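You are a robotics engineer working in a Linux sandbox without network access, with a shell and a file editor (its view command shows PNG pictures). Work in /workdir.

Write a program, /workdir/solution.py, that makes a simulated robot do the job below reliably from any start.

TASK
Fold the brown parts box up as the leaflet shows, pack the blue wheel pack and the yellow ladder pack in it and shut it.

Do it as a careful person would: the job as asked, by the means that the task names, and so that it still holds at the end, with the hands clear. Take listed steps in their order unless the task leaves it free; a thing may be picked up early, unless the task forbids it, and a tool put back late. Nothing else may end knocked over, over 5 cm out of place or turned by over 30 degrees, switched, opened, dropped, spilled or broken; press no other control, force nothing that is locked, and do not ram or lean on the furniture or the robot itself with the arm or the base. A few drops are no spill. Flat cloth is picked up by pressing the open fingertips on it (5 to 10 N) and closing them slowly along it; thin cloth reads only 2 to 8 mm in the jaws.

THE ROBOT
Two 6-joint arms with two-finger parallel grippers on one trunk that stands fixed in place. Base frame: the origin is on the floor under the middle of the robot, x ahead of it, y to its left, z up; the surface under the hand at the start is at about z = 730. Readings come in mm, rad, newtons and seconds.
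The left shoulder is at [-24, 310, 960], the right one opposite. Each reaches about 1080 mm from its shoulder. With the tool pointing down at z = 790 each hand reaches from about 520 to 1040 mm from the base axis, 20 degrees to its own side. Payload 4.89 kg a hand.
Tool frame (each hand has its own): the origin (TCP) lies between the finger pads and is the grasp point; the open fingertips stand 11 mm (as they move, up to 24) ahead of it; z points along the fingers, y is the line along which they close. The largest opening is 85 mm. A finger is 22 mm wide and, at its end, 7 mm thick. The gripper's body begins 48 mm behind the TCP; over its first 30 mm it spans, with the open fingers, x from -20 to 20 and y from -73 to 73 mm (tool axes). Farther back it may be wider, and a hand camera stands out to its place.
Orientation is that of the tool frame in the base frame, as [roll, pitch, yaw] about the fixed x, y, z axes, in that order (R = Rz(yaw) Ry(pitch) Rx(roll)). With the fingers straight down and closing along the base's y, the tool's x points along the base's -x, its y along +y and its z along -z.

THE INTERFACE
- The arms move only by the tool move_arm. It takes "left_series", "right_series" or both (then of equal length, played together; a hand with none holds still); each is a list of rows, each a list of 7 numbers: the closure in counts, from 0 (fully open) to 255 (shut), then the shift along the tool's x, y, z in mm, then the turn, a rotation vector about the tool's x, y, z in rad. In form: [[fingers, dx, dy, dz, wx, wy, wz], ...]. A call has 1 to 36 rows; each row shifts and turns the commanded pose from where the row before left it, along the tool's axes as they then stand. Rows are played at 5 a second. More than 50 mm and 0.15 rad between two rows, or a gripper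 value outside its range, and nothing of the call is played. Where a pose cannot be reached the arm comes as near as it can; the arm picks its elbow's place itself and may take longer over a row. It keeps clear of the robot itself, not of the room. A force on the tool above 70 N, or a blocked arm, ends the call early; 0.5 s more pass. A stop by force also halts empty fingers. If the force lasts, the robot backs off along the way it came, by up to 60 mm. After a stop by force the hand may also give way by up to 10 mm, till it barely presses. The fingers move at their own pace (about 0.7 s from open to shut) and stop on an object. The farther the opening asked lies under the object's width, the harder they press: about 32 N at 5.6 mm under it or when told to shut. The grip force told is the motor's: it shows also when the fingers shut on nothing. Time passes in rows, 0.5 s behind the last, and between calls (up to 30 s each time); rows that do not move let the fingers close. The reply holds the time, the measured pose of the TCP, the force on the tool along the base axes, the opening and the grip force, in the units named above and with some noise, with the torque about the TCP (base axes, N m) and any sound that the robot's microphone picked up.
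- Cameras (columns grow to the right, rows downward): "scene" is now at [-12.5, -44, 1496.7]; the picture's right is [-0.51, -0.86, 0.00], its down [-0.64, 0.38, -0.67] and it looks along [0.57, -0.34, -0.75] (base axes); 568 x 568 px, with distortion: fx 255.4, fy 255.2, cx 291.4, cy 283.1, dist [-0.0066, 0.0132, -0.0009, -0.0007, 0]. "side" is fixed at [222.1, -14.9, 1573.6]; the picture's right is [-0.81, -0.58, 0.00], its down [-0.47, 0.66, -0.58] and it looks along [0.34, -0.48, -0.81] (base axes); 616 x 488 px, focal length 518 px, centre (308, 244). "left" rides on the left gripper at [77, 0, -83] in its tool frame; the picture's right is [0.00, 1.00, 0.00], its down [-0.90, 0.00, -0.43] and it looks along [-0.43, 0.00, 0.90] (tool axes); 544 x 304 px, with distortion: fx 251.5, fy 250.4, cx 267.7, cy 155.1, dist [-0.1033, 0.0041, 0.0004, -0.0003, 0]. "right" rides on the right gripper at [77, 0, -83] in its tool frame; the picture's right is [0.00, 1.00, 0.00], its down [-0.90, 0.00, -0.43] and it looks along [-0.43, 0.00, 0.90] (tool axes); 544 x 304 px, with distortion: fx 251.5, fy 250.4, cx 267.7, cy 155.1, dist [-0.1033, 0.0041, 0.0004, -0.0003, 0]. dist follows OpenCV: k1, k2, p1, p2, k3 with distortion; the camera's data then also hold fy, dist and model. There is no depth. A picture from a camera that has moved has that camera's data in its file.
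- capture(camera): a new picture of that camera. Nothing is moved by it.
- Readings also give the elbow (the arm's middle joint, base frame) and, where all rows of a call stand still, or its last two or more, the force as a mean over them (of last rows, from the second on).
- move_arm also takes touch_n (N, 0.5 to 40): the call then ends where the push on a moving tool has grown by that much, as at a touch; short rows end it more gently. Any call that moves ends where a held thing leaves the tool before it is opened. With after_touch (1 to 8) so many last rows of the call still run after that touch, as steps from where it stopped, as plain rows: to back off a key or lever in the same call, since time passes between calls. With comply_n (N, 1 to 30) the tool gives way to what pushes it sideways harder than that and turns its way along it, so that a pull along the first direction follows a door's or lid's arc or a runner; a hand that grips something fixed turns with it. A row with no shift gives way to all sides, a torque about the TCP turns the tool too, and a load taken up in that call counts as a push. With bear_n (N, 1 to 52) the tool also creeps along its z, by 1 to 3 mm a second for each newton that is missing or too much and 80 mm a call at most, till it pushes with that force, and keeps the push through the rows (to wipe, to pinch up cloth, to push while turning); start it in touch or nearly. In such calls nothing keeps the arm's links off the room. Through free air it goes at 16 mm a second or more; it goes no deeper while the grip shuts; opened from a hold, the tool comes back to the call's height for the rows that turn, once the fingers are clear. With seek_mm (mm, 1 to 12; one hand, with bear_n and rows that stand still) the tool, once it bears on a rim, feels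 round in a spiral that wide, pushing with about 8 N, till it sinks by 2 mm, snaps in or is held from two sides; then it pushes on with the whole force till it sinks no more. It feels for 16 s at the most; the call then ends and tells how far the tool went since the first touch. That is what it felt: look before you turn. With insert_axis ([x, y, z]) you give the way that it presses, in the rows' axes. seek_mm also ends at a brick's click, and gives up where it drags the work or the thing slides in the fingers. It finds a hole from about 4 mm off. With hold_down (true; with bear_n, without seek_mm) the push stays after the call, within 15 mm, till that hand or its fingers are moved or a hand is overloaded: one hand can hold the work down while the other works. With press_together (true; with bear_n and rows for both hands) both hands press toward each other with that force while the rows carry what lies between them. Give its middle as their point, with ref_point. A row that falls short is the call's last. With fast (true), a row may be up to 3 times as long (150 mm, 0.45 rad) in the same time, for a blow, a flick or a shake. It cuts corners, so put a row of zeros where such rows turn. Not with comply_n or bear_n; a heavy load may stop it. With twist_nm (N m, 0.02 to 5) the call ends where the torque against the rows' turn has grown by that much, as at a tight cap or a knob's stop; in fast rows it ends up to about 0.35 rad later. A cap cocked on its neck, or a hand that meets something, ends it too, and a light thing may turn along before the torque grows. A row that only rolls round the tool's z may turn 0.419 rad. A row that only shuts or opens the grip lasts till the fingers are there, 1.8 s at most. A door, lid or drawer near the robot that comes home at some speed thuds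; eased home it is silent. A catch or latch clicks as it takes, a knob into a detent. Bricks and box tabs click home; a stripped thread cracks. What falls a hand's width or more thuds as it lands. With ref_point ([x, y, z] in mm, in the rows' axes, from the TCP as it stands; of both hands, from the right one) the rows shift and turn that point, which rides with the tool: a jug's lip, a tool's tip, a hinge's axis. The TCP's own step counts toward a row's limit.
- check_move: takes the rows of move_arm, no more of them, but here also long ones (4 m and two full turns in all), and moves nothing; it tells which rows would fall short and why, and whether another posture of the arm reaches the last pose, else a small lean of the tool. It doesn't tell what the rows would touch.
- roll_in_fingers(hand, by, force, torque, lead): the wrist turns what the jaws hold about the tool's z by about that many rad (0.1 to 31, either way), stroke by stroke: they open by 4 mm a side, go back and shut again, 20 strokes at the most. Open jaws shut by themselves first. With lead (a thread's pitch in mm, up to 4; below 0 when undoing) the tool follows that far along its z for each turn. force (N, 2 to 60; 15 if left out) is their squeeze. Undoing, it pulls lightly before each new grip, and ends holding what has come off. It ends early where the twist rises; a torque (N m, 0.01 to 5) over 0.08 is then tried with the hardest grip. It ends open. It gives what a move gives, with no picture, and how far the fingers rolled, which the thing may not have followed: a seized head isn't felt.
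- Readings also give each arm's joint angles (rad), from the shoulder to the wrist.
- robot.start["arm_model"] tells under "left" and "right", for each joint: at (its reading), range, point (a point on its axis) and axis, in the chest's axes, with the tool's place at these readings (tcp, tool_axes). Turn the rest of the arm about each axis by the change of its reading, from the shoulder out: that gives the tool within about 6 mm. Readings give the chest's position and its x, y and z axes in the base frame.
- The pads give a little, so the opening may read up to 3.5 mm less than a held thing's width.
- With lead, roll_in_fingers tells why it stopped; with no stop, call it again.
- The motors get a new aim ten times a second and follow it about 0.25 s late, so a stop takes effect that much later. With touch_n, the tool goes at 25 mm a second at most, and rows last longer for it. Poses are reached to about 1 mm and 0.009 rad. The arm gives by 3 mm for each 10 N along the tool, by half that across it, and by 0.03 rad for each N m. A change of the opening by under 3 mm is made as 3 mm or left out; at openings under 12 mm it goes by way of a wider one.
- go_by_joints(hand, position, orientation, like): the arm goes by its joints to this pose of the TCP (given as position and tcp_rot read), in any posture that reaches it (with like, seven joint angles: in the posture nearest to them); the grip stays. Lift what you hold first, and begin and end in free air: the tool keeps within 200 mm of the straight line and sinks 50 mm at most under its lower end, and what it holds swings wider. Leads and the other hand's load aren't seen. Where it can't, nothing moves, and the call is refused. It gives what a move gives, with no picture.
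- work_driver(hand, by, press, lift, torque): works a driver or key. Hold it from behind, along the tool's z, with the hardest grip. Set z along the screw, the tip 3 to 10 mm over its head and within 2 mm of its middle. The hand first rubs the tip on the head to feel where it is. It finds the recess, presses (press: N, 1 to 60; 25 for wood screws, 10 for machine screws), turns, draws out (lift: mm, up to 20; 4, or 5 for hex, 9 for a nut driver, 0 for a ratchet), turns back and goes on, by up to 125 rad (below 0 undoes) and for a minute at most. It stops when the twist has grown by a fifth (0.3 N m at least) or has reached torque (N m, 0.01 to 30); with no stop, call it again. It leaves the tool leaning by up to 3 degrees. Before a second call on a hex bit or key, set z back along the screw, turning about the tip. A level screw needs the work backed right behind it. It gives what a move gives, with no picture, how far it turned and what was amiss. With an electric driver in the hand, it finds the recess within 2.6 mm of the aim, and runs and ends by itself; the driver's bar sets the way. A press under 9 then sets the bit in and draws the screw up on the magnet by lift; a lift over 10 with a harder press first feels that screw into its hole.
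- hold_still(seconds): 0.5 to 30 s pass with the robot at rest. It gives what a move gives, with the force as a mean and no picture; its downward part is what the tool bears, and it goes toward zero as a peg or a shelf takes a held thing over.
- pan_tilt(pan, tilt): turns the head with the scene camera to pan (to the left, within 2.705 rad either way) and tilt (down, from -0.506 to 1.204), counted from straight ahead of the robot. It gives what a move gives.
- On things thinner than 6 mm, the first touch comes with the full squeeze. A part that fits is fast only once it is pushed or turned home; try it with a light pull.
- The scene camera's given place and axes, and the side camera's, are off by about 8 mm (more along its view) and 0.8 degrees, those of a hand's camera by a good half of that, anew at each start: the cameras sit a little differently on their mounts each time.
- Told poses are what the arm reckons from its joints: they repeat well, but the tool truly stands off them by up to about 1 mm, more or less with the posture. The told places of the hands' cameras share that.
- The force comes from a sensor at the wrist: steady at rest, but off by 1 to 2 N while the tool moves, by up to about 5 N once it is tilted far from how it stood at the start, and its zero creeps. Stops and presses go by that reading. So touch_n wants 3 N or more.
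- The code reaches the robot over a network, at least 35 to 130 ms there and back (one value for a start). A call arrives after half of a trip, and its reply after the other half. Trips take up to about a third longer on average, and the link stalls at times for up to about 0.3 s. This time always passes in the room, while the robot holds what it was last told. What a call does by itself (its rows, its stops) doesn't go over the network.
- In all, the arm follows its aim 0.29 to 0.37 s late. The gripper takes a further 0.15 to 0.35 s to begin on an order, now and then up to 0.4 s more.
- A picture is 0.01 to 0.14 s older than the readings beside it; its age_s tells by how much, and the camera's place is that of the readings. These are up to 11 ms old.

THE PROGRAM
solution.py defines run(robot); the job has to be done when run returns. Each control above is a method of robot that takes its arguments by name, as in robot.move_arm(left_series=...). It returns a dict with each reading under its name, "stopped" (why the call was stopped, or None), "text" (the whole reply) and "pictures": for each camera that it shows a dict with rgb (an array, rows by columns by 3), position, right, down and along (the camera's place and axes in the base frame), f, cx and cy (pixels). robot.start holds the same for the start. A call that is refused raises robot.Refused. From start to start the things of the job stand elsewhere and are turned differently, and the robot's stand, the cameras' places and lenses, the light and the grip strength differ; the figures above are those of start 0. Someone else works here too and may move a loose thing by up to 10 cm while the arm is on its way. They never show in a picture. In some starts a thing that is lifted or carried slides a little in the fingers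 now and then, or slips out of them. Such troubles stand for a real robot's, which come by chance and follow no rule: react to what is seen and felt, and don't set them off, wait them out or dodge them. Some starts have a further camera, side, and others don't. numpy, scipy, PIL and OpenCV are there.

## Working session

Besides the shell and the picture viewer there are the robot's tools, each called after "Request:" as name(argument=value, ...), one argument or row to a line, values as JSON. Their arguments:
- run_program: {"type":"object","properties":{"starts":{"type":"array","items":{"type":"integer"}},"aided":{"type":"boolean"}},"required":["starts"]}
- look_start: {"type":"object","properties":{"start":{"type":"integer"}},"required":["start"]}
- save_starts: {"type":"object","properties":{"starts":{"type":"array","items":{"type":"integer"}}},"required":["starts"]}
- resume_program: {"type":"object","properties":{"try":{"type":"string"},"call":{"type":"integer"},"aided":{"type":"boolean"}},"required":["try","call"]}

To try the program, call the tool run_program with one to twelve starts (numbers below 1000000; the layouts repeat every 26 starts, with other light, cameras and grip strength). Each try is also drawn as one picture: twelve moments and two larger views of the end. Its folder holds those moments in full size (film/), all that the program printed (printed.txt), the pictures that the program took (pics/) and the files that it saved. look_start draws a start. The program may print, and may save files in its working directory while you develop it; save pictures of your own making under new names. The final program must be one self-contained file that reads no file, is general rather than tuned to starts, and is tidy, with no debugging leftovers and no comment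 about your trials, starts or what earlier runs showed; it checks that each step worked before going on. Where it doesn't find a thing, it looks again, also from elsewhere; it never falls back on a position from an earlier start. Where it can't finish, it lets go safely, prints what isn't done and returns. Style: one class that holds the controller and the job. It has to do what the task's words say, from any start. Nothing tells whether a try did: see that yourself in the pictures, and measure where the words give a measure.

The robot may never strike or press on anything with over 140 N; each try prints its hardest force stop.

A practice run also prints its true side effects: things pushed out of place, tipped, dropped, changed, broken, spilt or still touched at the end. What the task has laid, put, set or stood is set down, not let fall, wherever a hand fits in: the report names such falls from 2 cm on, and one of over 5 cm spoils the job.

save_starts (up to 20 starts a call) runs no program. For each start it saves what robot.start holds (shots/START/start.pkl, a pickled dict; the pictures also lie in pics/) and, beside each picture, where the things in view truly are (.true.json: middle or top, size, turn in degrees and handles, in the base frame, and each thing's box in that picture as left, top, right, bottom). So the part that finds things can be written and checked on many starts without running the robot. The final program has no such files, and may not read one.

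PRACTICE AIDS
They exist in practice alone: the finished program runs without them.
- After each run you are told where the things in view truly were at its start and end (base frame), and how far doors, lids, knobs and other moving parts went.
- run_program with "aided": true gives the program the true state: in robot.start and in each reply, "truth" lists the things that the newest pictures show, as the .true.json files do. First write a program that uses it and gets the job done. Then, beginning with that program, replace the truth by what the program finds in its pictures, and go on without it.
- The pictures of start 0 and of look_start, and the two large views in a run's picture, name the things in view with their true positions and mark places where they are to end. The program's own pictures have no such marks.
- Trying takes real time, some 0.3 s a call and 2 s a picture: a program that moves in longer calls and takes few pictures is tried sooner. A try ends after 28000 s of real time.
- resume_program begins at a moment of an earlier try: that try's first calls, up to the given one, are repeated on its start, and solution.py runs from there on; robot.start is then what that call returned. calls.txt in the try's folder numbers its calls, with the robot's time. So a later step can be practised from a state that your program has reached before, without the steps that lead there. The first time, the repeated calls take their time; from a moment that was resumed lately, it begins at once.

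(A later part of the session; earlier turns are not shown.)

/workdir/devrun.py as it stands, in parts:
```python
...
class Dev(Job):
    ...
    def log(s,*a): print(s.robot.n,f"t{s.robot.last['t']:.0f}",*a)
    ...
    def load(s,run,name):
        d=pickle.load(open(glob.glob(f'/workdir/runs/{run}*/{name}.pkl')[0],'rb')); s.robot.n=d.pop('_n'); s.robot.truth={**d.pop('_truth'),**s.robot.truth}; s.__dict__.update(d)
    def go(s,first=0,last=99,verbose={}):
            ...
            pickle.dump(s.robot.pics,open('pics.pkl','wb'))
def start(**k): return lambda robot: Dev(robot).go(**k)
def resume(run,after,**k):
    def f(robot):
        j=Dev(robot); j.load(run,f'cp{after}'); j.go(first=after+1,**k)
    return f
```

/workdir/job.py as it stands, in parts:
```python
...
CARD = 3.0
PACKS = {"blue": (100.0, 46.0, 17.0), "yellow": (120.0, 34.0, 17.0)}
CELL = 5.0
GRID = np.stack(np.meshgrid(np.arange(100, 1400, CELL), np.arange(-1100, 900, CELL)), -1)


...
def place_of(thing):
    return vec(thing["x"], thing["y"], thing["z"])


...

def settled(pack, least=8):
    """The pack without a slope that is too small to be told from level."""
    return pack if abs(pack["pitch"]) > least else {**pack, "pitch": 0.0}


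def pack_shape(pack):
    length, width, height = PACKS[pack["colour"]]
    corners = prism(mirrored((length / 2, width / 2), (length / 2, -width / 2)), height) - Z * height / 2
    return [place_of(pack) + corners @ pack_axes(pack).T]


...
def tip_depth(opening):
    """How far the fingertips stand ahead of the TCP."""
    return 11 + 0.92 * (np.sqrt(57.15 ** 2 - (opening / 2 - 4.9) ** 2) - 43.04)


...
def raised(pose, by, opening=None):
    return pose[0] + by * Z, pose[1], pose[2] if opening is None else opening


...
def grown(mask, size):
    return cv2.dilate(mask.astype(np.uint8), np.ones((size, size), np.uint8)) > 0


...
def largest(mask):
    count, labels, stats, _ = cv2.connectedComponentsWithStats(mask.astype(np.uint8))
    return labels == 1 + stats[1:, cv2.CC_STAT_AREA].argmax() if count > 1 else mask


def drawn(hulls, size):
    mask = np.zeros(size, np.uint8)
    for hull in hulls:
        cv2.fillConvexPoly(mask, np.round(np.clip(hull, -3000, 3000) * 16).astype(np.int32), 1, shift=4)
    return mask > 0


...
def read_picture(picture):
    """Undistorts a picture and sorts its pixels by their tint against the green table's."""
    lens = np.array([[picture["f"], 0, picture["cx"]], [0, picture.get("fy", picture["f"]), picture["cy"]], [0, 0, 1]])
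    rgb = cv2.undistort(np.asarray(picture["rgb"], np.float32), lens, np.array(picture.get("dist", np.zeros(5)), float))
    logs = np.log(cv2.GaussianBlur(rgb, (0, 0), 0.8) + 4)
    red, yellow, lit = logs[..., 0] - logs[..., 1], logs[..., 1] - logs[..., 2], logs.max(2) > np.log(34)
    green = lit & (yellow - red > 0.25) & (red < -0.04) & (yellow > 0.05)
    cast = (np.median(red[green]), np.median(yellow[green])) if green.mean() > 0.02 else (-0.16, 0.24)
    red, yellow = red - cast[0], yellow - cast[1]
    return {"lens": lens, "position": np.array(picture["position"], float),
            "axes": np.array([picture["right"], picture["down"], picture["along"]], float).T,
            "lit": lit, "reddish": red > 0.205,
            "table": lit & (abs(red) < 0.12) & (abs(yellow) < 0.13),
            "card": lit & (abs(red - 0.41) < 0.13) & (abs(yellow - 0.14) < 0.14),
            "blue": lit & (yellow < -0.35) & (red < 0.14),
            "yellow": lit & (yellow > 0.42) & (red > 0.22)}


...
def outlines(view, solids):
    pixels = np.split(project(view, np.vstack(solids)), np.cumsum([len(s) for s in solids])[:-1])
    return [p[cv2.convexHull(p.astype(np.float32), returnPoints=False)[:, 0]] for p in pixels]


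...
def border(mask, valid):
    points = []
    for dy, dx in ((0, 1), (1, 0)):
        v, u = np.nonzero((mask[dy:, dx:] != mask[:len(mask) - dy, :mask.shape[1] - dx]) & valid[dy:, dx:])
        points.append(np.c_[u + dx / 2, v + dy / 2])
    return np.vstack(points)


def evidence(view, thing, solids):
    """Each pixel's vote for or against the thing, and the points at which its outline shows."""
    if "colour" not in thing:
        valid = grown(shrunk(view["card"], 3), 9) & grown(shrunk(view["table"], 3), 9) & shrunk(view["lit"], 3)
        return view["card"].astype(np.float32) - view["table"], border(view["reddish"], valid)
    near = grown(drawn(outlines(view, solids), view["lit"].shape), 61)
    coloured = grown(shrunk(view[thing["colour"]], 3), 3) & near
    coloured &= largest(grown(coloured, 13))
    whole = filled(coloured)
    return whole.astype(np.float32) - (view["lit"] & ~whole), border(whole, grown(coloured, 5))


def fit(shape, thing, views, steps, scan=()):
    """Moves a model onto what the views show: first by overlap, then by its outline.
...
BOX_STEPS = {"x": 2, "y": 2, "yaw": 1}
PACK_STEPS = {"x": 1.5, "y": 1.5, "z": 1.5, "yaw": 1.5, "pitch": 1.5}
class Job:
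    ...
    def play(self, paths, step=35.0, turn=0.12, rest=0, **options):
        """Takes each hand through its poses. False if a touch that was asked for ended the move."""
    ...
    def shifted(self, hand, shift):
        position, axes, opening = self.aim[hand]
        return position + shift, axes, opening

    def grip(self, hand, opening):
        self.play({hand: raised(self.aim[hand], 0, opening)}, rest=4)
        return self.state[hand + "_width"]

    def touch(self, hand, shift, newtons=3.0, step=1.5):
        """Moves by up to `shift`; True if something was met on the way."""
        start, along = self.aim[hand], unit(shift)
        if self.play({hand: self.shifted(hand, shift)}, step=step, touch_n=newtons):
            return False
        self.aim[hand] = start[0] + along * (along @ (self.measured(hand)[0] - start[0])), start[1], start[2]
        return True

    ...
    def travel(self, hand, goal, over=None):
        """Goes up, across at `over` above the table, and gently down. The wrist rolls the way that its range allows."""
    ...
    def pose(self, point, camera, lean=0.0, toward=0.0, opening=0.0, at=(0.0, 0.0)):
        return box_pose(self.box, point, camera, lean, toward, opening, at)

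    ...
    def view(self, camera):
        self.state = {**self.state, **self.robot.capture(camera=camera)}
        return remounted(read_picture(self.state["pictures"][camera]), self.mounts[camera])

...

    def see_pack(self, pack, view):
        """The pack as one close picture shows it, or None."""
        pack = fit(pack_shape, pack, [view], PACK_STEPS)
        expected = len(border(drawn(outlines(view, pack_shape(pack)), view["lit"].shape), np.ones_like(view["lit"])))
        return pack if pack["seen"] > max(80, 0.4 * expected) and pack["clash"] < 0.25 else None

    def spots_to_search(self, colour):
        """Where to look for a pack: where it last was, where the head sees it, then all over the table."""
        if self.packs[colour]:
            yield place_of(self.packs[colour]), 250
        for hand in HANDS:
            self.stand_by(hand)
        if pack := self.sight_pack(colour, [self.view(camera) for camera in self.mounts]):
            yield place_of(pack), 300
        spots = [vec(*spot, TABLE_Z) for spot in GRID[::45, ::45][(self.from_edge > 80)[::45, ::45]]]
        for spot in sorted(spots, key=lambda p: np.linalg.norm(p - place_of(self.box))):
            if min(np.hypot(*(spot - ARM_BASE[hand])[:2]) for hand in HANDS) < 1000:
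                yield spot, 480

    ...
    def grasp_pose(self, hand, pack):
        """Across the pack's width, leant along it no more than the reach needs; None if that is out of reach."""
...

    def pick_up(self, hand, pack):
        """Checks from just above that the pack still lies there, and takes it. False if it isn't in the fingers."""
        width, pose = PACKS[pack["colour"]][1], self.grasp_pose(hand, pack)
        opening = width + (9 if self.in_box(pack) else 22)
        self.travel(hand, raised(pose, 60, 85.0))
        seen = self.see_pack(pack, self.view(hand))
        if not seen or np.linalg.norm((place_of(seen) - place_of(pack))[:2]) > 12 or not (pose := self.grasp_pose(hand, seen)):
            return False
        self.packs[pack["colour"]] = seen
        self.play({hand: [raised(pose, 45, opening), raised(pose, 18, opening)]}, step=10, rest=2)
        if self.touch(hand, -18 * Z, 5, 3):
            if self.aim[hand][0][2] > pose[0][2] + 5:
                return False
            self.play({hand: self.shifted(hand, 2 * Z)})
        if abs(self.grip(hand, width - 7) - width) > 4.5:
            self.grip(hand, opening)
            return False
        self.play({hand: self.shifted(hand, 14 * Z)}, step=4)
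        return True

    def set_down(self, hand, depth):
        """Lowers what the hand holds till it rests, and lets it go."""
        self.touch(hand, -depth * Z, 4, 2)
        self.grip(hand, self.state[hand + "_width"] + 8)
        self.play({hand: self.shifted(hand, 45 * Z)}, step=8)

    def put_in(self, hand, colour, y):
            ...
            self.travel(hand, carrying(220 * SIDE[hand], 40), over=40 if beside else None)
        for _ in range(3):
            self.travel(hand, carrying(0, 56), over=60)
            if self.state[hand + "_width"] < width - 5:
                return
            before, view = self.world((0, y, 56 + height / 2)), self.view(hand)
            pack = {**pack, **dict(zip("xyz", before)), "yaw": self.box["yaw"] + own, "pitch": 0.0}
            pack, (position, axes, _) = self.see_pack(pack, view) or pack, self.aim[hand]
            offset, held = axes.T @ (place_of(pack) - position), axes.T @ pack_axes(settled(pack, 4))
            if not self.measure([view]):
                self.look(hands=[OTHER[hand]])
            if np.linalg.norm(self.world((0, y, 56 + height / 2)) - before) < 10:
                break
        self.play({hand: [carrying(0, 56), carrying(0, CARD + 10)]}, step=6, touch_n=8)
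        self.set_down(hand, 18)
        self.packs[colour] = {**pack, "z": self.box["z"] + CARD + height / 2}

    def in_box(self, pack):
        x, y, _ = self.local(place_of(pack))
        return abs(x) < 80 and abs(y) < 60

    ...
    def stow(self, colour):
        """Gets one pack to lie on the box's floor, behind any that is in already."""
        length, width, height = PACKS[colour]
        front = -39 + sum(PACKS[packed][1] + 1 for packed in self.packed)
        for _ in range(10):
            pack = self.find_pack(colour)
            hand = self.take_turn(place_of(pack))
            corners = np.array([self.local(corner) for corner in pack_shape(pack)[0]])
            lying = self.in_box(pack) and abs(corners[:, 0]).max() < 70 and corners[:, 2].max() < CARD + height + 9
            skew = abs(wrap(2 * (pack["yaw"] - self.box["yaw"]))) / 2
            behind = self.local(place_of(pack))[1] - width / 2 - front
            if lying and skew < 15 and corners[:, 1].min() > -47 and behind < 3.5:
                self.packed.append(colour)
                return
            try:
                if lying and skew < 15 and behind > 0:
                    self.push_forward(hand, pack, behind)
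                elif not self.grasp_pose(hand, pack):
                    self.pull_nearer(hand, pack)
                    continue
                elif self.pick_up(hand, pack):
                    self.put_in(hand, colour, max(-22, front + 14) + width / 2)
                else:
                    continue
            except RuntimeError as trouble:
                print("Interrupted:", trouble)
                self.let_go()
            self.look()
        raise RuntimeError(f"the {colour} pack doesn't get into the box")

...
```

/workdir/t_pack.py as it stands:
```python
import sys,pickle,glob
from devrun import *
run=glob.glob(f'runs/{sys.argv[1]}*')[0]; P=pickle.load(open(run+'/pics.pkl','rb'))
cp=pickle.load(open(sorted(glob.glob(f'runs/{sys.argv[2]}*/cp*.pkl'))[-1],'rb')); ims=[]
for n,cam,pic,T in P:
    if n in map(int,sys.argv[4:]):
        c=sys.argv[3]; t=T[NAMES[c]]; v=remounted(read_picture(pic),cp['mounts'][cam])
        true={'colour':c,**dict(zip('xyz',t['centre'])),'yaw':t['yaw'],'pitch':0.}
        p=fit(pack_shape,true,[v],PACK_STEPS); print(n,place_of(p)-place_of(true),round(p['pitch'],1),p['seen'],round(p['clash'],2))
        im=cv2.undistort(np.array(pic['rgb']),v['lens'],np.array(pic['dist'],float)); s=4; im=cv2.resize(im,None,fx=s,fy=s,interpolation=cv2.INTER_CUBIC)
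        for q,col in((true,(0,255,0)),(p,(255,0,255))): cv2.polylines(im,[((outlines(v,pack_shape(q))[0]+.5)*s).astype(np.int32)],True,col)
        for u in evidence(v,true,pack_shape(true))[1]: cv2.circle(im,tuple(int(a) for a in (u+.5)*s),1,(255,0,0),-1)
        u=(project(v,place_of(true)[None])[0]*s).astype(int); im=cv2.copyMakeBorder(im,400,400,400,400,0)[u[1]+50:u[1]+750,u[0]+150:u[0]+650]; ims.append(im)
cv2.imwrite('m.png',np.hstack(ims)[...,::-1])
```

View /workdir/m.png

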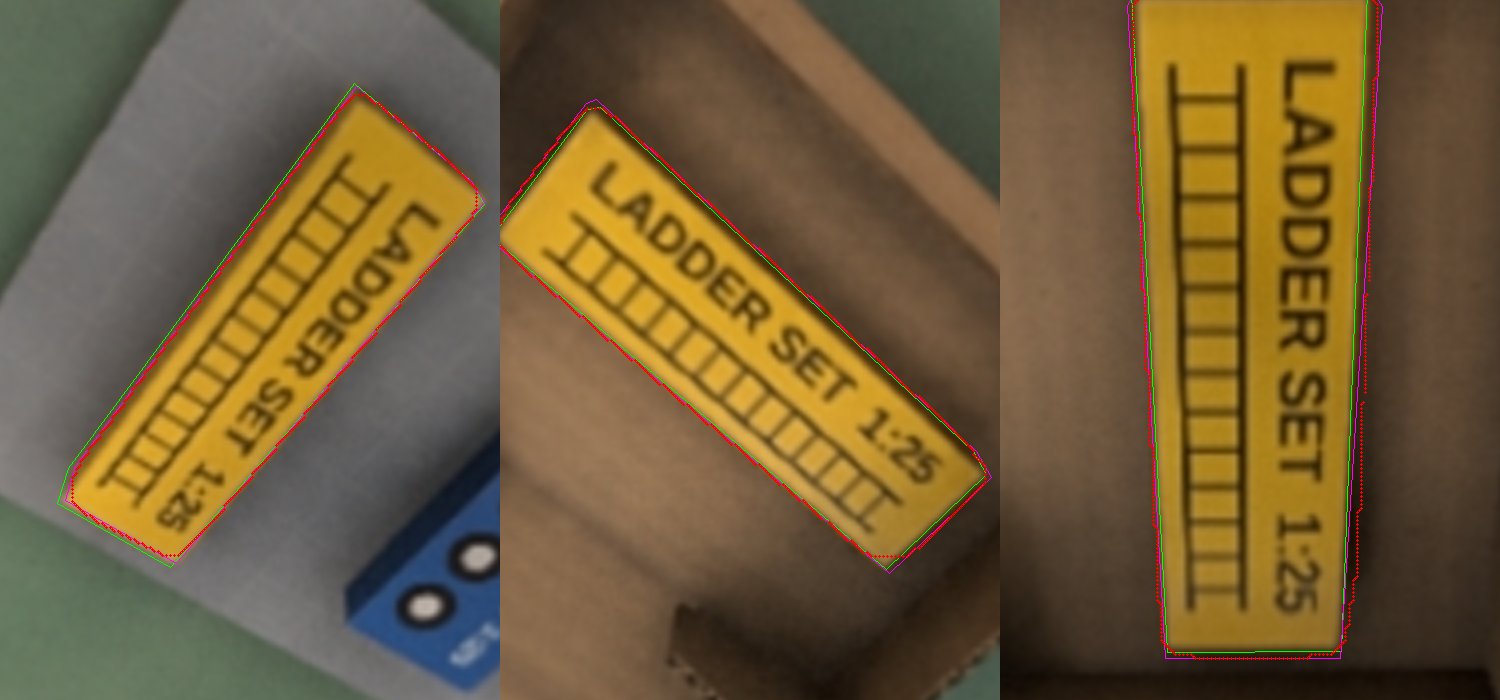

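```bash
cd /workdir; python3 - <<'E'
s=open('job.py').read()
def rep(a,b,n=1):
    global s
    assert s.count(a)>=1,a
    s=s.replace(a,b)
rep('''"lit": lit, "reddish": red > 0.205,''','''"lit": lit, "reddish": red > 0.205, "chroma": np.exp(logs[..., 1]) * abs(1 - np.exp(0.14 - yellow)),''')
rep('''    coloured &= largest(grown(coloured, 13))
''','''    coloured &= largest(grown(coloured, 13))
    if coloured.any():
        coloured &= view["chroma"] > THR * np.percentile(view["chroma"][coloured], 70)
''')
rep("CELL = 5.0\n","CELL = 5.0\nimport os; THR=float(os.environ.get('THR',0.25))\n")
open('job.py','w').write(s)
E
for t in 0 0.15 0.2 0.25 0.3 0.4; do echo $t; THR=$t python3 t_pack.py 040 037_start9 yellow 193 196 203 214 217 244| tr '\n' '|'; THR=$t python3 t_pack.py 040 037_start9 blue 193 | tr '\n' '|'; echo; done
```

```text
0
193 [ 1.3  1.4 -4.6] -0.8 430 0.05|196 [ 0.4  0.3 -0.1] 2.6 472 0.02|203 [-0.1  0.6 -1.3] 1.0 378 0.02|214 [-1.3 -0.6  6.4] 2.6 456 0.05|217 [-0.2 -0.1  6.8] 5.3 387 0.02|244 [-0.8  0.5 -1.8] 0.7 321 0.02|193 [-0.7 -0.1  1.1] 0.4 372 0.03|
0.15
193 [ 1.3  1.4 -4.6] -0.8 430 0.05|196 [ 0.4  0.3 -0.1] 2.6 472 0.02|203 [-0.   0.6 -1.3] 1.0 395 0.02|214 [-1.3 -0.6  6.3] 2.8 456 0.04|217 [-0.3 -0.1  6.3] 5.9 430 0.02|244 [-0.5  0.6 -1.8] 0.7 366 0.02|193 [-0.7 -0.1  1.1] 0.4 372 0.03|
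0.2
193 [ 1.3  1.4 -4.6] -0.8 430 0.05|196 [ 0.4  0.3 -0.1] 2.6 472 0.02|203 [ 0.8  0.6 -1.2] 0.9 509 0.02|214 [-0.9 -0.4  5.2] 2.5 459 0.04|217 [-0.2  0.5  5.8] 6.0 436 0.02|244 [-0.   0.5 -0.8] 1.4 412 0.02|193 [-0.7 -0.1  1.1] 0.4 372 0.03|
0.25
193 [ 1.3  1.5 -4.8] -0.9 430 0.05|196 [ 0.4  0.3 -0.1] 2.6 472 0.02|203 [ 0.7  0.6 -1.4] 0.8 528 0.02|214 [-0.6 -0.3  3.9] 2.5 454 0.04|217 [-0.2  0.5  5.2] 5.6 451 0.02|244 [ 0.7  0.6 -1. ] 1.2 477 0.02|193 [-0.7 -0.1  1.1] 0.4 372 0.03|
0.3
193 [ 1.7  1.7 -5.6] -1.3 431 0.04|196 [ 0.4  0.3 -0.3] 2.5 472 0.02|203 [ 0.7  0.7 -1.6] 0.6 547 0.02|214 [-0.2 -0.2  2.9] 2.1 457 0.04|217 [-0.2  0.6  3.9] 5.6 449 0.02|244 [ 0.5  0.7 -1.3] 1.0 492 0.02|193 [-0.7 -0.1  1.1] 0.4 372 0.03|
0.4
193 [ 2.3  2.2 -7.9] -3.3 429 0.04|196 [ 0.8  0.1 -1.3] 2.0 470 0.02|203 [ 0.8  1.1 -2.3] 0.3 539 0.02|214 [ 0.5 -0.1 -0.7] 0.6 450 0.04|217 [-0.2  1.3  1.7] 4.3 442 0.02|244 [ 0.5  1.1 -2.2] 0.5 528 0.02|193 [ 0.6  1.9 -1.3] -1.5 308 0.04|
```

```bash
cd /workdir; python3 - <<'E'
s=open('job.py').read()
def rep(a,b,n=1):
    global s
    assert s.count(a)>=1,a
    s=s.replace(a,b)
def between(a,b,new):
    global s
    i,j=s.index(a),s.index(b); s=s[:i]+new+s[j:]
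rep("import os; THR=float(os.environ.get('THR',0.25))\n",""); rep("> THR *","> 0.28 *")
rep("def settled(pack, least=8):","def settled(pack, least=10):"); rep("settled(pack, 4)","settled(pack, 5)")
between("    def see_pack(self, pack, view):","    def spots_to_search",'''    def see_pack(self, pack, view):
        """The pack as one close picture shows it, or None. `lying` tells that it lies flat on the box's floor."""
        pack = fit(pack_shape, pack, [view], PACK_STEPS)
        expected = len(border(drawn(outlines(view, pack_shape(pack)), view["lit"].shape), np.ones_like(view["lit"])))
        if pack["seen"] < max(80, 0.4 * expected) or pack["clash"] > 0.25:
            return None
        floor = self.box["z"] + CARD + PACKS[pack["colour"]][2] / 2
        if self.in_box(pack) and settled(pack)["pitch"] == 0 and abs(pack["z"] - floor) < 10:
            return fit(pack_shape, {**pack, "z": floor, "pitch": 0.0, "lying": True}, [view], BOX_STEPS)
        return {**pack, "lying": False}

''')
between("    def pick_up(self, hand, pack):","    def set_down(self",'''    def pick_up(self, hand, pack):
        """Checks from just above that the pack still lies there, feels what it lies on, and takes it."""
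        (_, width, height), pose = PACKS[pack["colour"]], self.grasp_pose(hand, pack)
        opening = width + (9 if self.in_box(pack) else 22)
        self.travel(hand, raised(pose, 60, 85.0))
        seen = self.see_pack(pack, self.view(hand))
        if not seen or np.linalg.norm((place_of(seen) - place_of(pack))[:2]) > 12 or not (pose := self.grasp_pose(hand, seen)):
            return False
        self.play({hand: [raised(pose, 45, opening), raised(pose, 20, opening)]}, step=10, rest=2)
        if self.touch(hand, -(20 if settled(seen)["pitch"] else 38) * Z, 5, 3):
            corner = 11 * abs(pose[1][2, 0])
            felt = self.aim[hand][0][2] + tip_depth(opening) * pose[1][2, 2] - corner
            if felt > max(seen["z"] - corner + 4, self.box["z"] + 13):
                return False
            if not settled(seen)["pitch"]:
                seen["z"] = felt + height / 2
            self.play({hand: self.shifted(hand, (max(2, 7 - corner) + tip_depth(width) - tip_depth(opening)) * Z)})
        self.packs[pack["colour"]] = seen
        if abs(self.grip(hand, width - 7) - width) > 4.5:
            self.grip(hand, opening)
            return False
        self.play({hand: self.shifted(hand, 14 * Z)}, step=4)
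        return True

''')
rep('''            lying = self.in_box(pack) and abs(corners[:, 0]).max() < 70 and corners[:, 2].max() < CARD + height + 9
''','''            lying = pack["lying"] and abs(corners[:, 0]).max() < 70
''')
rep("        length, width, height = PACKS[colour]\n        front = -39","        width = PACKS[colour][1]\n        front = -39")
open('job.py','w').write(s)
E
```

```text
(no output)
```

Request:
resume_program(
  try="037_start9",
  call=190,
  aided=true,
)

```text
start 9: the program ran to its end; ended at 710 s after 98 calls; force stops 0; side effects: none; picture: runs/041_start9/film.png
truly, at the start (base frame, mm): brown parts box middle [703.0, 110.0, 731.0], turned -96.0 degrees; blue wheel pack middle [961.0, -131.0, 747.0], turned -23.0 degrees; brown parts box inside top [705.0, 110.0, 733.0], turned -96.0 degrees; yellow ladder pack middle [927.0, -214.0, 747.0], turned -23.0 degrees; brown parts box left front ear middle [629.0, 222.0, 731.0], turned to -0.0 degrees (shut 90.0, open 0.0); brown parts box left side middle [714.0, 213.0, 731.0], turned to 0.0 degrees (shut 90.0, open 0.0); brown parts box left back ear middle [796.0, 204.0, 731.0], turned to 0.0 degrees (shut 90.0, open 0.0); brown parts box front wall middle [620.0, 119.0, 731.0], turned to -0.0 degrees (shut 90.0, open 0.0); brown parts box wall top middle [596.0, 122.0, 731.0], turned to -0.0 degrees (shut 90.0, open 0.0); brown parts box inner wall middle [571.0, 124.0, 731.0], turned to 0.0 degrees (shut 90.0, open 0.0); spares project board middle [944.0, -172.0, 734.0], turned -23.0 degrees; brown parts box right side middle [693.0, 8.0, 731.0], turned to 0.0 degrees (shut 90.0, open 0.0); brown parts box right back ear middle [775.0, 0.0,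 731.0], turned to 0.0 degrees (shut 90.0, open 0.0); brown parts box back wall middle [786.0, 102.0, 731.0], turned to -0.0 degrees (shut 90.0, open 0.0); brown parts box left lid wing middle [876.0, 186.0, 731.0], turned to 0.0 degrees (shut 90.0, open 0.0); brown parts box right front ear middle [608.0, 17.0, 731.0], turned to -0.0 degrees (shut 90.0, open 0.0)
truly, at the end (base frame, mm): brown parts box middle [624.0, 130.0, 731.0], turned -87.0 degrees; blue wheel pack middle [643.0, 130.0, 741.0], turned 94.0 degrees; brown parts box inside top [626.0, 130.0, 733.0], turned -87.0 degrees; yellow ladder pack middle [599.0, 128.0, 741.0], turned 94.0 degrees; brown parts box left lid wing middle [624.0, 207.0, 757.0], turned to 90.0 degrees (shut 90.0, open 0.0); brown parts box right lid wing middle [634.0, 53.0, 757.0], turned to 88.9 degrees (shut 90.0, open 0.0); brown parts box left side middle [619.0, 212.0, 753.0], turned to 89.5 degrees (shut 90.0, open 0.0); brown parts box right side middle [629.0, 49.0, 753.0], turned to 89.7 degrees (shut 90.0, open 0.0); brown parts box left back ear middle [679.0, 191.0, 753.0], turned to 89.3 degrees (shut 90.0, open 0.0); brown parts box right back ear middle [686.0, 77.0, 753.0], turned to 89.3 degrees (shut 90.0, open 0.0); brown parts box lid middle [631.0, 131.0, 773.0], turned to 94.6 degrees (shut 90.0, open 0.0); brown parts box wall top middle [566.0, 127.0, 775.0], turned to 79.3 degrees (shut 90.0, open 0.0); brown parts box back wall middle [687.0, 134.0, 753.0], turned to 87.1 degrees (shut 90.0, open 0.0); brown parts box lid flap middle [574.0, 127.0, 754.0], turned to 85.0 degrees (shut 90.0, open 0.0); brown parts box inner wall middle [570.0, 127.0, 755.0], turned to 99.6 degrees (shut 90.0, open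 0.0); brown parts box front wall middle [563.0, 127.0, 753.0], turned to 89.4 degrees (shut 90.0, open 0.0)
truly, parts that move: brown parts box left front ear turns from 90 (shut) to 0 (open) degrees: -0 at the start, -0 to -0 on the way, -0 at the end; brown parts box left side turns from 90 (shut) to 0 (open) degrees: 0 at the start, 0 to 89.5 on the way, 89.5 at the end; brown parts box left back ear turns from 90 (shut) to 0 (open) degrees: 0 at the start, 0 to 90 on the way, 89.3 at the end; brown parts box front wall turns from 90 (shut) to 0 (open) degrees: -0 at the start, -0 to 90.6 on the way, 89.4 at the end; brown parts box wall top turns from 90 (shut) to 0 (open) degrees: -0 at the start, -0 to 79.3 on the way, 79.3 at the end; brown parts box inner wall turns from 90 (shut) to 0 (open) degrees: 0 at the start, 0 to 99.7 on the way, 99.6 at the end; brown parts box right side turns from 90 (shut) to 0 (open) degrees: 0 at the start, 0 to 89.8 on the way, 89.7 at the end; brown parts box right back ear turns from 90 (shut) to 0 (open) degrees: 0 at the start, 0 to 90 on the way, 89.3 at the end
-0.1,0.6,-0.1,-0.4) seen 1325 clash 0.002
265 t644 pack blue ok seen 453 clash 0.02 pitch 2 err[0.6 0.1 2.5] -0.8 tilt0 at[ 1. 17. 12.]
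266 t646 == 15 pack both packs
267 t649 travel:464 r:[  0.7 -53.9  64. ] F[ 0.4 -0.  -0.9] w0 BW=33 LID=-0 FL=55 err(-0.1,0.6,-0.1,-0.4)
268 t652 touch:430 r:[  0.6 -54.3  53.8] F[ 0.4 -0.1 -0.8] w0 BW=33 LID=-0 FL=55 err(-0.1,0.6,-0.1,-0.4)
269 t654 press:438 r:[  0.2 -54.5  52. ] F[ 2.6 -4.8 24.1] w0 BW=33 LID=-0 FL=55 err(-0.1,-0.4,-0.1,-0.4)
270 t659 travel:464 l:[  1.1 233.7  65.7] F[1.7 0.1 0.3] w0 BW=33 LID=-0 FL=55 err(-0.1,-0.4,-0.1,-0.4)
271 t667 shut:1139 l:[  0.3  54.1 130.6] F[1.5 1.9 0.3] w0 BW=91 LID=12 FL=55 err(-0.1,-0.4,-1.1,-0.4)
272 t670 shut:1139 l:[ 0.3 18.8 89.4] F[2.  0.5 2.9] w0 BW=91 LID=48 FL=54 err(-0.1,-0.4,-0.1,-0.4)
273 t673 ease_off:445 r:[  1.  -53.2  58.4] F[ 0.5  0.4 -0.9] w0 BW=91 LID=48 FL=54 err(-0.1,-0.4,-0.1,-0.4)
274 t676 shut:1142 r:[  0.3 -71.6  30.4] F[ 0.6 -0.  -0.8] w0 BW=91 LID=48 FL=54 err(-0.1,-0.4,-0.1,-0.4)
275 t678 shut:1143 l:[ 0.1 21.2 65.5] F[ 2.1 -0.6  3.3] w0 BW=91 LID=66 FL=54 err(-0.1,-0.4,-0.1,-0.4)
276 t682 shut:1144 l:[-0.2 47.6 59.5] F[ 1.7 -0.4  2.1] w57 BW=90 LID=68 FL=54 err(-0.1,0.6,-0.1,0.6)
277 t684 shut:1145 l:[-0.2 39.8 50.4] F[2.5 0.9 2.1] w57 BW=91 LID=66 FL=54 err(-0.1,0.6,-0.1,0.6)
278 t688 shut:1146 r:[ -0.2 -81.9  76.3] F[ 0.5  0.2 -0.4] w0 BW=91 LID=66 FL=54 err(-0.1,0.6,-0.1,0.6)
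279 t692 shut:1147 r:[ -0.1 -55.6  55.3] F[ 1.2 -3.1  0. ] w0 BW=87 LID=70 FL=103 err(-0.2,-1.4,-0.1,0.6)
280 t694 shut:1148 l:[-0.1 39.  42.1] F[1.3 1.5 3.1] w57 r:[ -0.  -61.2  50.2] F[ 0.5  0.6 -0.6] w0 BW=86 LID=84 FL=92 err(-0.1,-0.4,-0.1,0.6)
281 t697 shut:1149 r:[  0.1 -95.2  58.2] F[ 0.4  0.6 -0.9] w0 BW=86 LID=84 FL=92 err(-0.1,-0.4,-0.1,0.6)
282 t699 shut:1150 l:[-0.1 38.6 32.1] F[ 2.3 -1.4  2.6] w57 BW=87 LID=94 FL=85 err(-0.1,-0.4,-0.1,0.6)
283 t702 shut:1151 l:[ 0.2 41.5 56.9] F[ 1.2 -0.2  0.1] w57 BW=87 LID=95 FL=85 err(-0.1,-0.4,-0.1,0.6)
284 t704 travel:464 r:[ 159.8 -150.1  100.8] F[ 0.3  0.8 -0.6] w0 BW=87 LID=95 FL=85 err(-0.1,-0.4,-0.1,0.6)
285 t706 travel:464 l:[-142.8   39.9  242.4] F[2.7 1.  0.3] w0 BW=87 LID=95 FL=85 err(-0.1,-0.4,-0.1,0.6)
286 t710 travel:464 r:[141.7  40.2 242.5] F[ 0.6  0.8 -1.1] w0 BW=87 LID=95 FL=85 err(-0.1,-0.4,-0.1,0.6)
288 t710 look err(-0.2,-0.5,-0.1,0.5) seen 840 clash 0.007 BW=86/87 LID=95/95 FL=86/85
288 t710 == 16 shut the lid
LFE=90 LS=90 LBE=89 FW=89 WT=79 IW=100 RS=90 RBE=89 BW=87 LW=90 RFE=90 LID=95 RW=89 FL=85
```

```bash
cd /workdir; head -32 runs/041_start9/printed.txt | cut -c1-170; cp job.py job_v1.py
cat > solution.py <<'E'
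import sys; sys.path.insert(0,'/workdir')
from devrun import *
run=start()
E
```

```text
193 t497 pack yellow ok seen 430 clash 0.03 pitch 1 err[ 1.6  1.6 -5.5] -0.1 tilt0 at[363. 281.  18.]
196 t502 pack yellow ok seen 403 clash 0.05 pitch -1 err[-1.8  1.1  0.6] 0.4 tilt0 at[363. 281.  18.]
204 t518 pack yellow ok seen 530 clash 0.02 pitch -1 err[ 0.2  1.  -1.1] 0.1 tilt0 at[-3. -5. 66.]
204 t518 measure True err(-1.4,0.6,-0.1,-0.4) seen 423 clash 0.001
212 t534 look err(-0.4,0.2,-0.1,-0.4) seen 1312 clash 0.002
215 t541 pack yellow ok seen 471 clash 0.04 pitch 4 err[ 0.4 -0.1  4.5] -0.5 tilt0 at[ 1. -5. 12.]
224 t560 look err(-0.1,0.2,-0.1,-0.4) seen 1319 clash 0.002
227 t568 pack yellow ok seen 476 clash 0.03 pitch 6 err[-0.  -0.7  7.7] -0.7 tilt0 at[ -0. -22.  12.]
231 t574 pack blue ok seen 414 clash 0.02 pitch -2 err[-0.4  0.3  2.6] 1.0 tilt0 at[282. 321.  18.]
234 t579 pack blue ok seen 451 clash 0.02 pitch -3 err[-0.4  1.1  2.4] 0.6 tilt0 at[282. 321.  18.]
242 t596 pack blue ok seen 327 clash 0.04 pitch -3 err[ 1.1 -0.   0.9] 0.9 tilt0 at[-3. 32. 64.]
242 t596 measure True err(0.2,1.5,-0.1,-0.5) seen 386 clash 0.000
250 t610 look err(-0.0,0.3,-0.1,-0.3) seen 1319 clash 0.002
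253 t618 pack blue ok seen 436 clash 0.02 pitch 1 err[ 1.1 -0.1  0.9] -0.1 tilt0 at[ 0. 34. 12.]
262 t637 look err(-0.1,0.6,-0.1,-0.4) seen 1325 clash 0.002
265 t644 pack blue ok seen 453 clash 0.02 pitch 2 err[0.6 0.1 2.5] -0.8 tilt0 at[ 1. 17. 12.]
266 t646 == 15 pack both packs
267 t649 travel:464 r:[  0.7 -53.9  64. ] F[ 0.4 -0.  -0.9] w0 BW=33 LID=-0 FL=55 err(-0.1,0.6,-0.1,-0.4)
268 t652 touch:430 r:[  0.6 -54.3  53.8] F[ 0.4 -0.1 -0.8] w0 BW=33 LID=-0 FL=55 err(-0.1,0.6,-0.1,-0.4)
269 t654 press:438 r:[  0.2 -54.5  52. ] F[ 2.6 -4.8 24.1] w0 BW=33 LID=-0 FL=55 err(-0.1,-0.4,-0.1,-0.4)
270 t659 travel:464 l:[  1.1 233.7  65.7] F[1.7 0.1 0.3] w0 BW=33 LID=-0 FL=55 err(-0.1,-0.4,-0.1,-0.4)
271 t667 shut:1139 l:[  0.3  54.1 130.6] F[1.5 1.9 0.3] w0 BW=91 LID=12 FL=55 err(-0.1,-0.4,-1.1,-0.4)
272 t670 shut:1139 l:[ 0.3 18.8 89.4] F[2.  0.5 2.9] w0 BW=91 LID=48 FL=54 err(-0.1,-0.4,-0.1,-0.4)
273 t673 ease_off:445 r:[  1.  -53.2  58.4] F[ 0.5  0.4 -0.9] w0 BW=91 LID=48 FL=54 err(-0.1,-0.4,-0.1,-0.4)
274 t676 shut:1142 r:[  0.3 -71.6  30.4] F[ 0.6 -0.  -0.8] w0 BW=91 LID=48 FL=54 err(-0.1,-0.4,-0.1,-0.4)
275 t678 shut:1143 l:[ 0.1 21.2 65.5] F[ 2.1 -0.6  3.3] w0 BW=91 LID=66 FL=54 err(-0.1,-0.4,-0.1,-0.4)
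276 t682 shut:1144 l:[-0.2 47.6 59.5] F[ 1.7 -0.4  2.1] w57 BW=90 LID=68 FL=54 err(-0.1,0.6,-0.1,0.6)
277 t684 shut:1145 l:[-0.2 39.8 50.4] F[2.5 0.9 2.1] w57 BW=91 LID=66 FL=54 err(-0.1,0.6,-0.1,0.6)
278 t688 shut:1146 r:[ -0.2 -81.9  76.3] F[ 0.5  0.2 -0.4] w0 BW=91 LID=66 FL=54 err(-0.1,0.6,-0.1,0.6)
279 t692 shut:1147 r:[ -0.1 -55.6  55.3] F[ 1.2 -3.1  0. ] w0 BW=87 LID=70 FL=103 err(-0.2,-1.4,-0.1,0.6)
280 t694 shut:1148 l:[-0.1 39.  42.1] F[1.3 1.5 3.1] w57 r:[ -0.  -61.2  50.2] F[ 0.5  0.6 -0.6] w0 BW=86 LID=84 FL=92 err(-0.1,-0.4,-0.1,0.6)
281 t697 shut:1149 r:[  0.1 -95.2  58.2] F[ 0.4  0.6 -0.9] w0 BW=86 LID=84 FL=92 err(-0.1,-0.4,-0.1,0.6)
```

View /workdir/runs/041_start9/film.png

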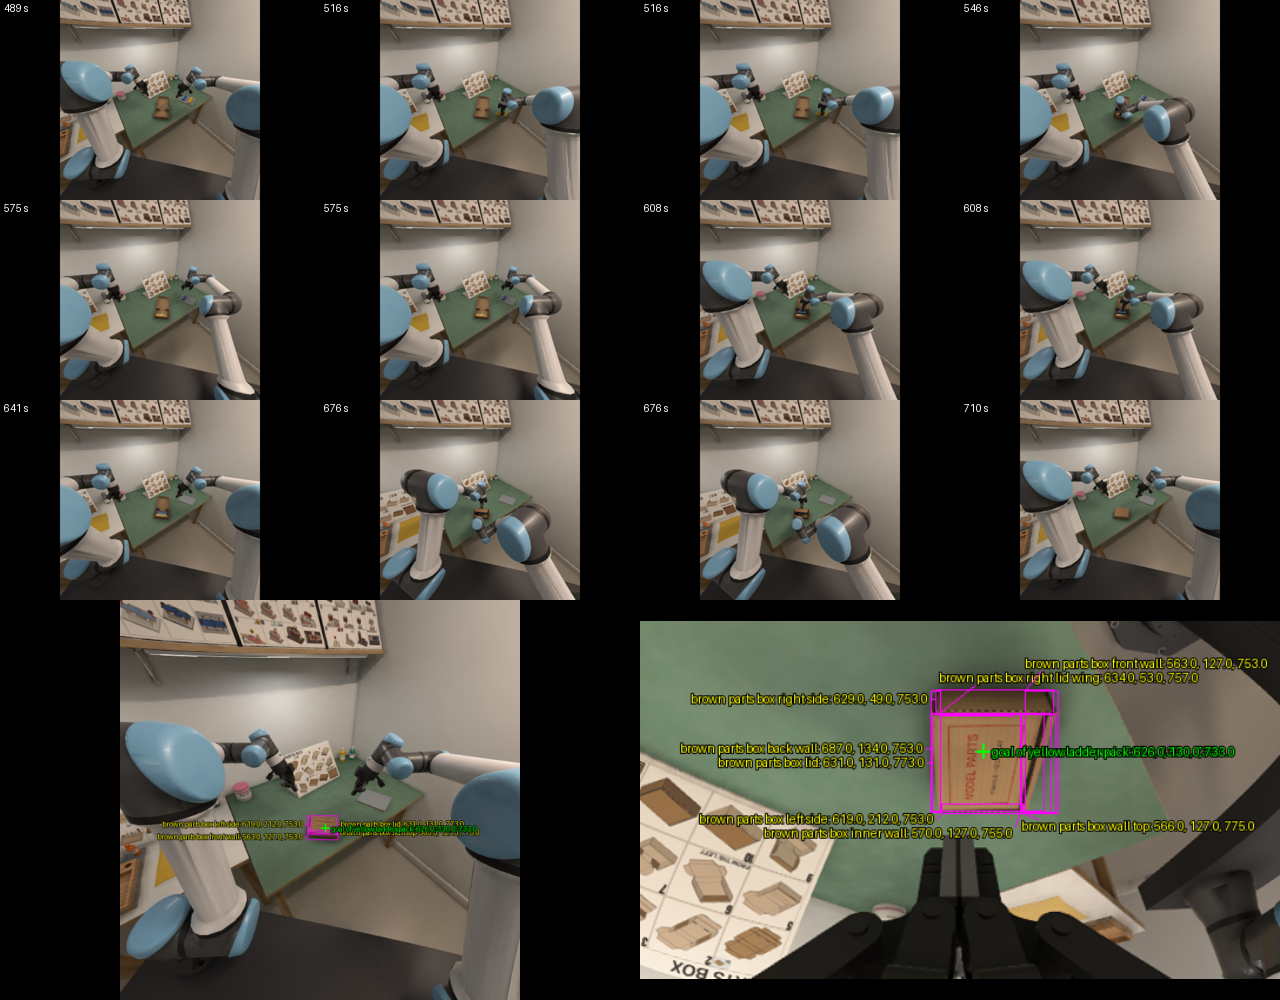

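```bash
cd /workdir; python3 - <<'E'
s=open('devrun.py').read()
s=s.replace("def start(**k): return lambda robot: Dev(robot).go(**k)",'''def quiet():
    sys.stdout=open('log.txt','w',buffering=1)
def start(**k):
    def f(robot): quiet(); Dev(robot).go(**k)
    return f''')
s=s.replace("        j=Dev(robot); j.load(run","        quiet(); j=Dev(robot); j.load(run")
s=s.replace("            pass\n","")
open('devrun.py','w').write(s)
E
cat > summ.py <<'E'
import sys,glob,re
# summ.py RUN : one-screen digest of log.txt
for d in sorted(glob.glob(f'/workdir/runs/{sys.argv[1]}*')):
    try: L=open(d+'/log.txt').read().splitlines()
    except FileNotFoundError: print(d,'no log'); continue
    print('##',d.split('/')[-1]); out=[]; worst=[0,0,0]; blanks=0
    for l in L:
        m=re.search(r'err\(([-\d.]+),([-\d.]+),([-\d.]+),([-\d.]+)\)',l)
        if ' look ' in l or ' calib ' in l or ' measure True' in l:
            e=[abs(float(m.group(i))) for i in (1,2,4)]; worst=[max(a,b) for a,b in zip(worst,e)]
            c=re.search(r'clash ([\d.]+)',l)
            if max(e)>3 or (c and float(c.group(1))>.03): print('  ',l[:150])
            if ' calib ' in l: out.append('cal'+m.group(0)[3:])
            out+=[a for a in l.split() if re.match(r'(LS|RS|LFE|RFE|FW|LBE|RBE|LW|RW|FL|BW|LID|floor)=',a) and '=-' not in a]
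        elif ' blank ' in l: blanks+=1
        elif '==' in l: out.append('|'+l.split()[0])
        elif ' pack ' in l and ' ok ' in l:
            p=re.search(r'pitch (-?\d+) err\[\s*([-\d.]+)\s+([-\d.]+)\s+([-\d.]+)\s*\]',l); out.append(l.split()[3][0]+(f'({p.group(1)},{float(p.group(4)):.0f})' if p else ''))
            if p and max(abs(float(p.group(2))),abs(float(p.group(3))))>4: print('  ',l[:150])
        elif 'click' in l or 'work place' in l: out.append('click' if 'click' in l else l.split(' ',4)[4])
        else: print('  ',l[:170])
    print('  blanks',blanks,'worst',worst,*out)
E
```

```text
(no output)
```

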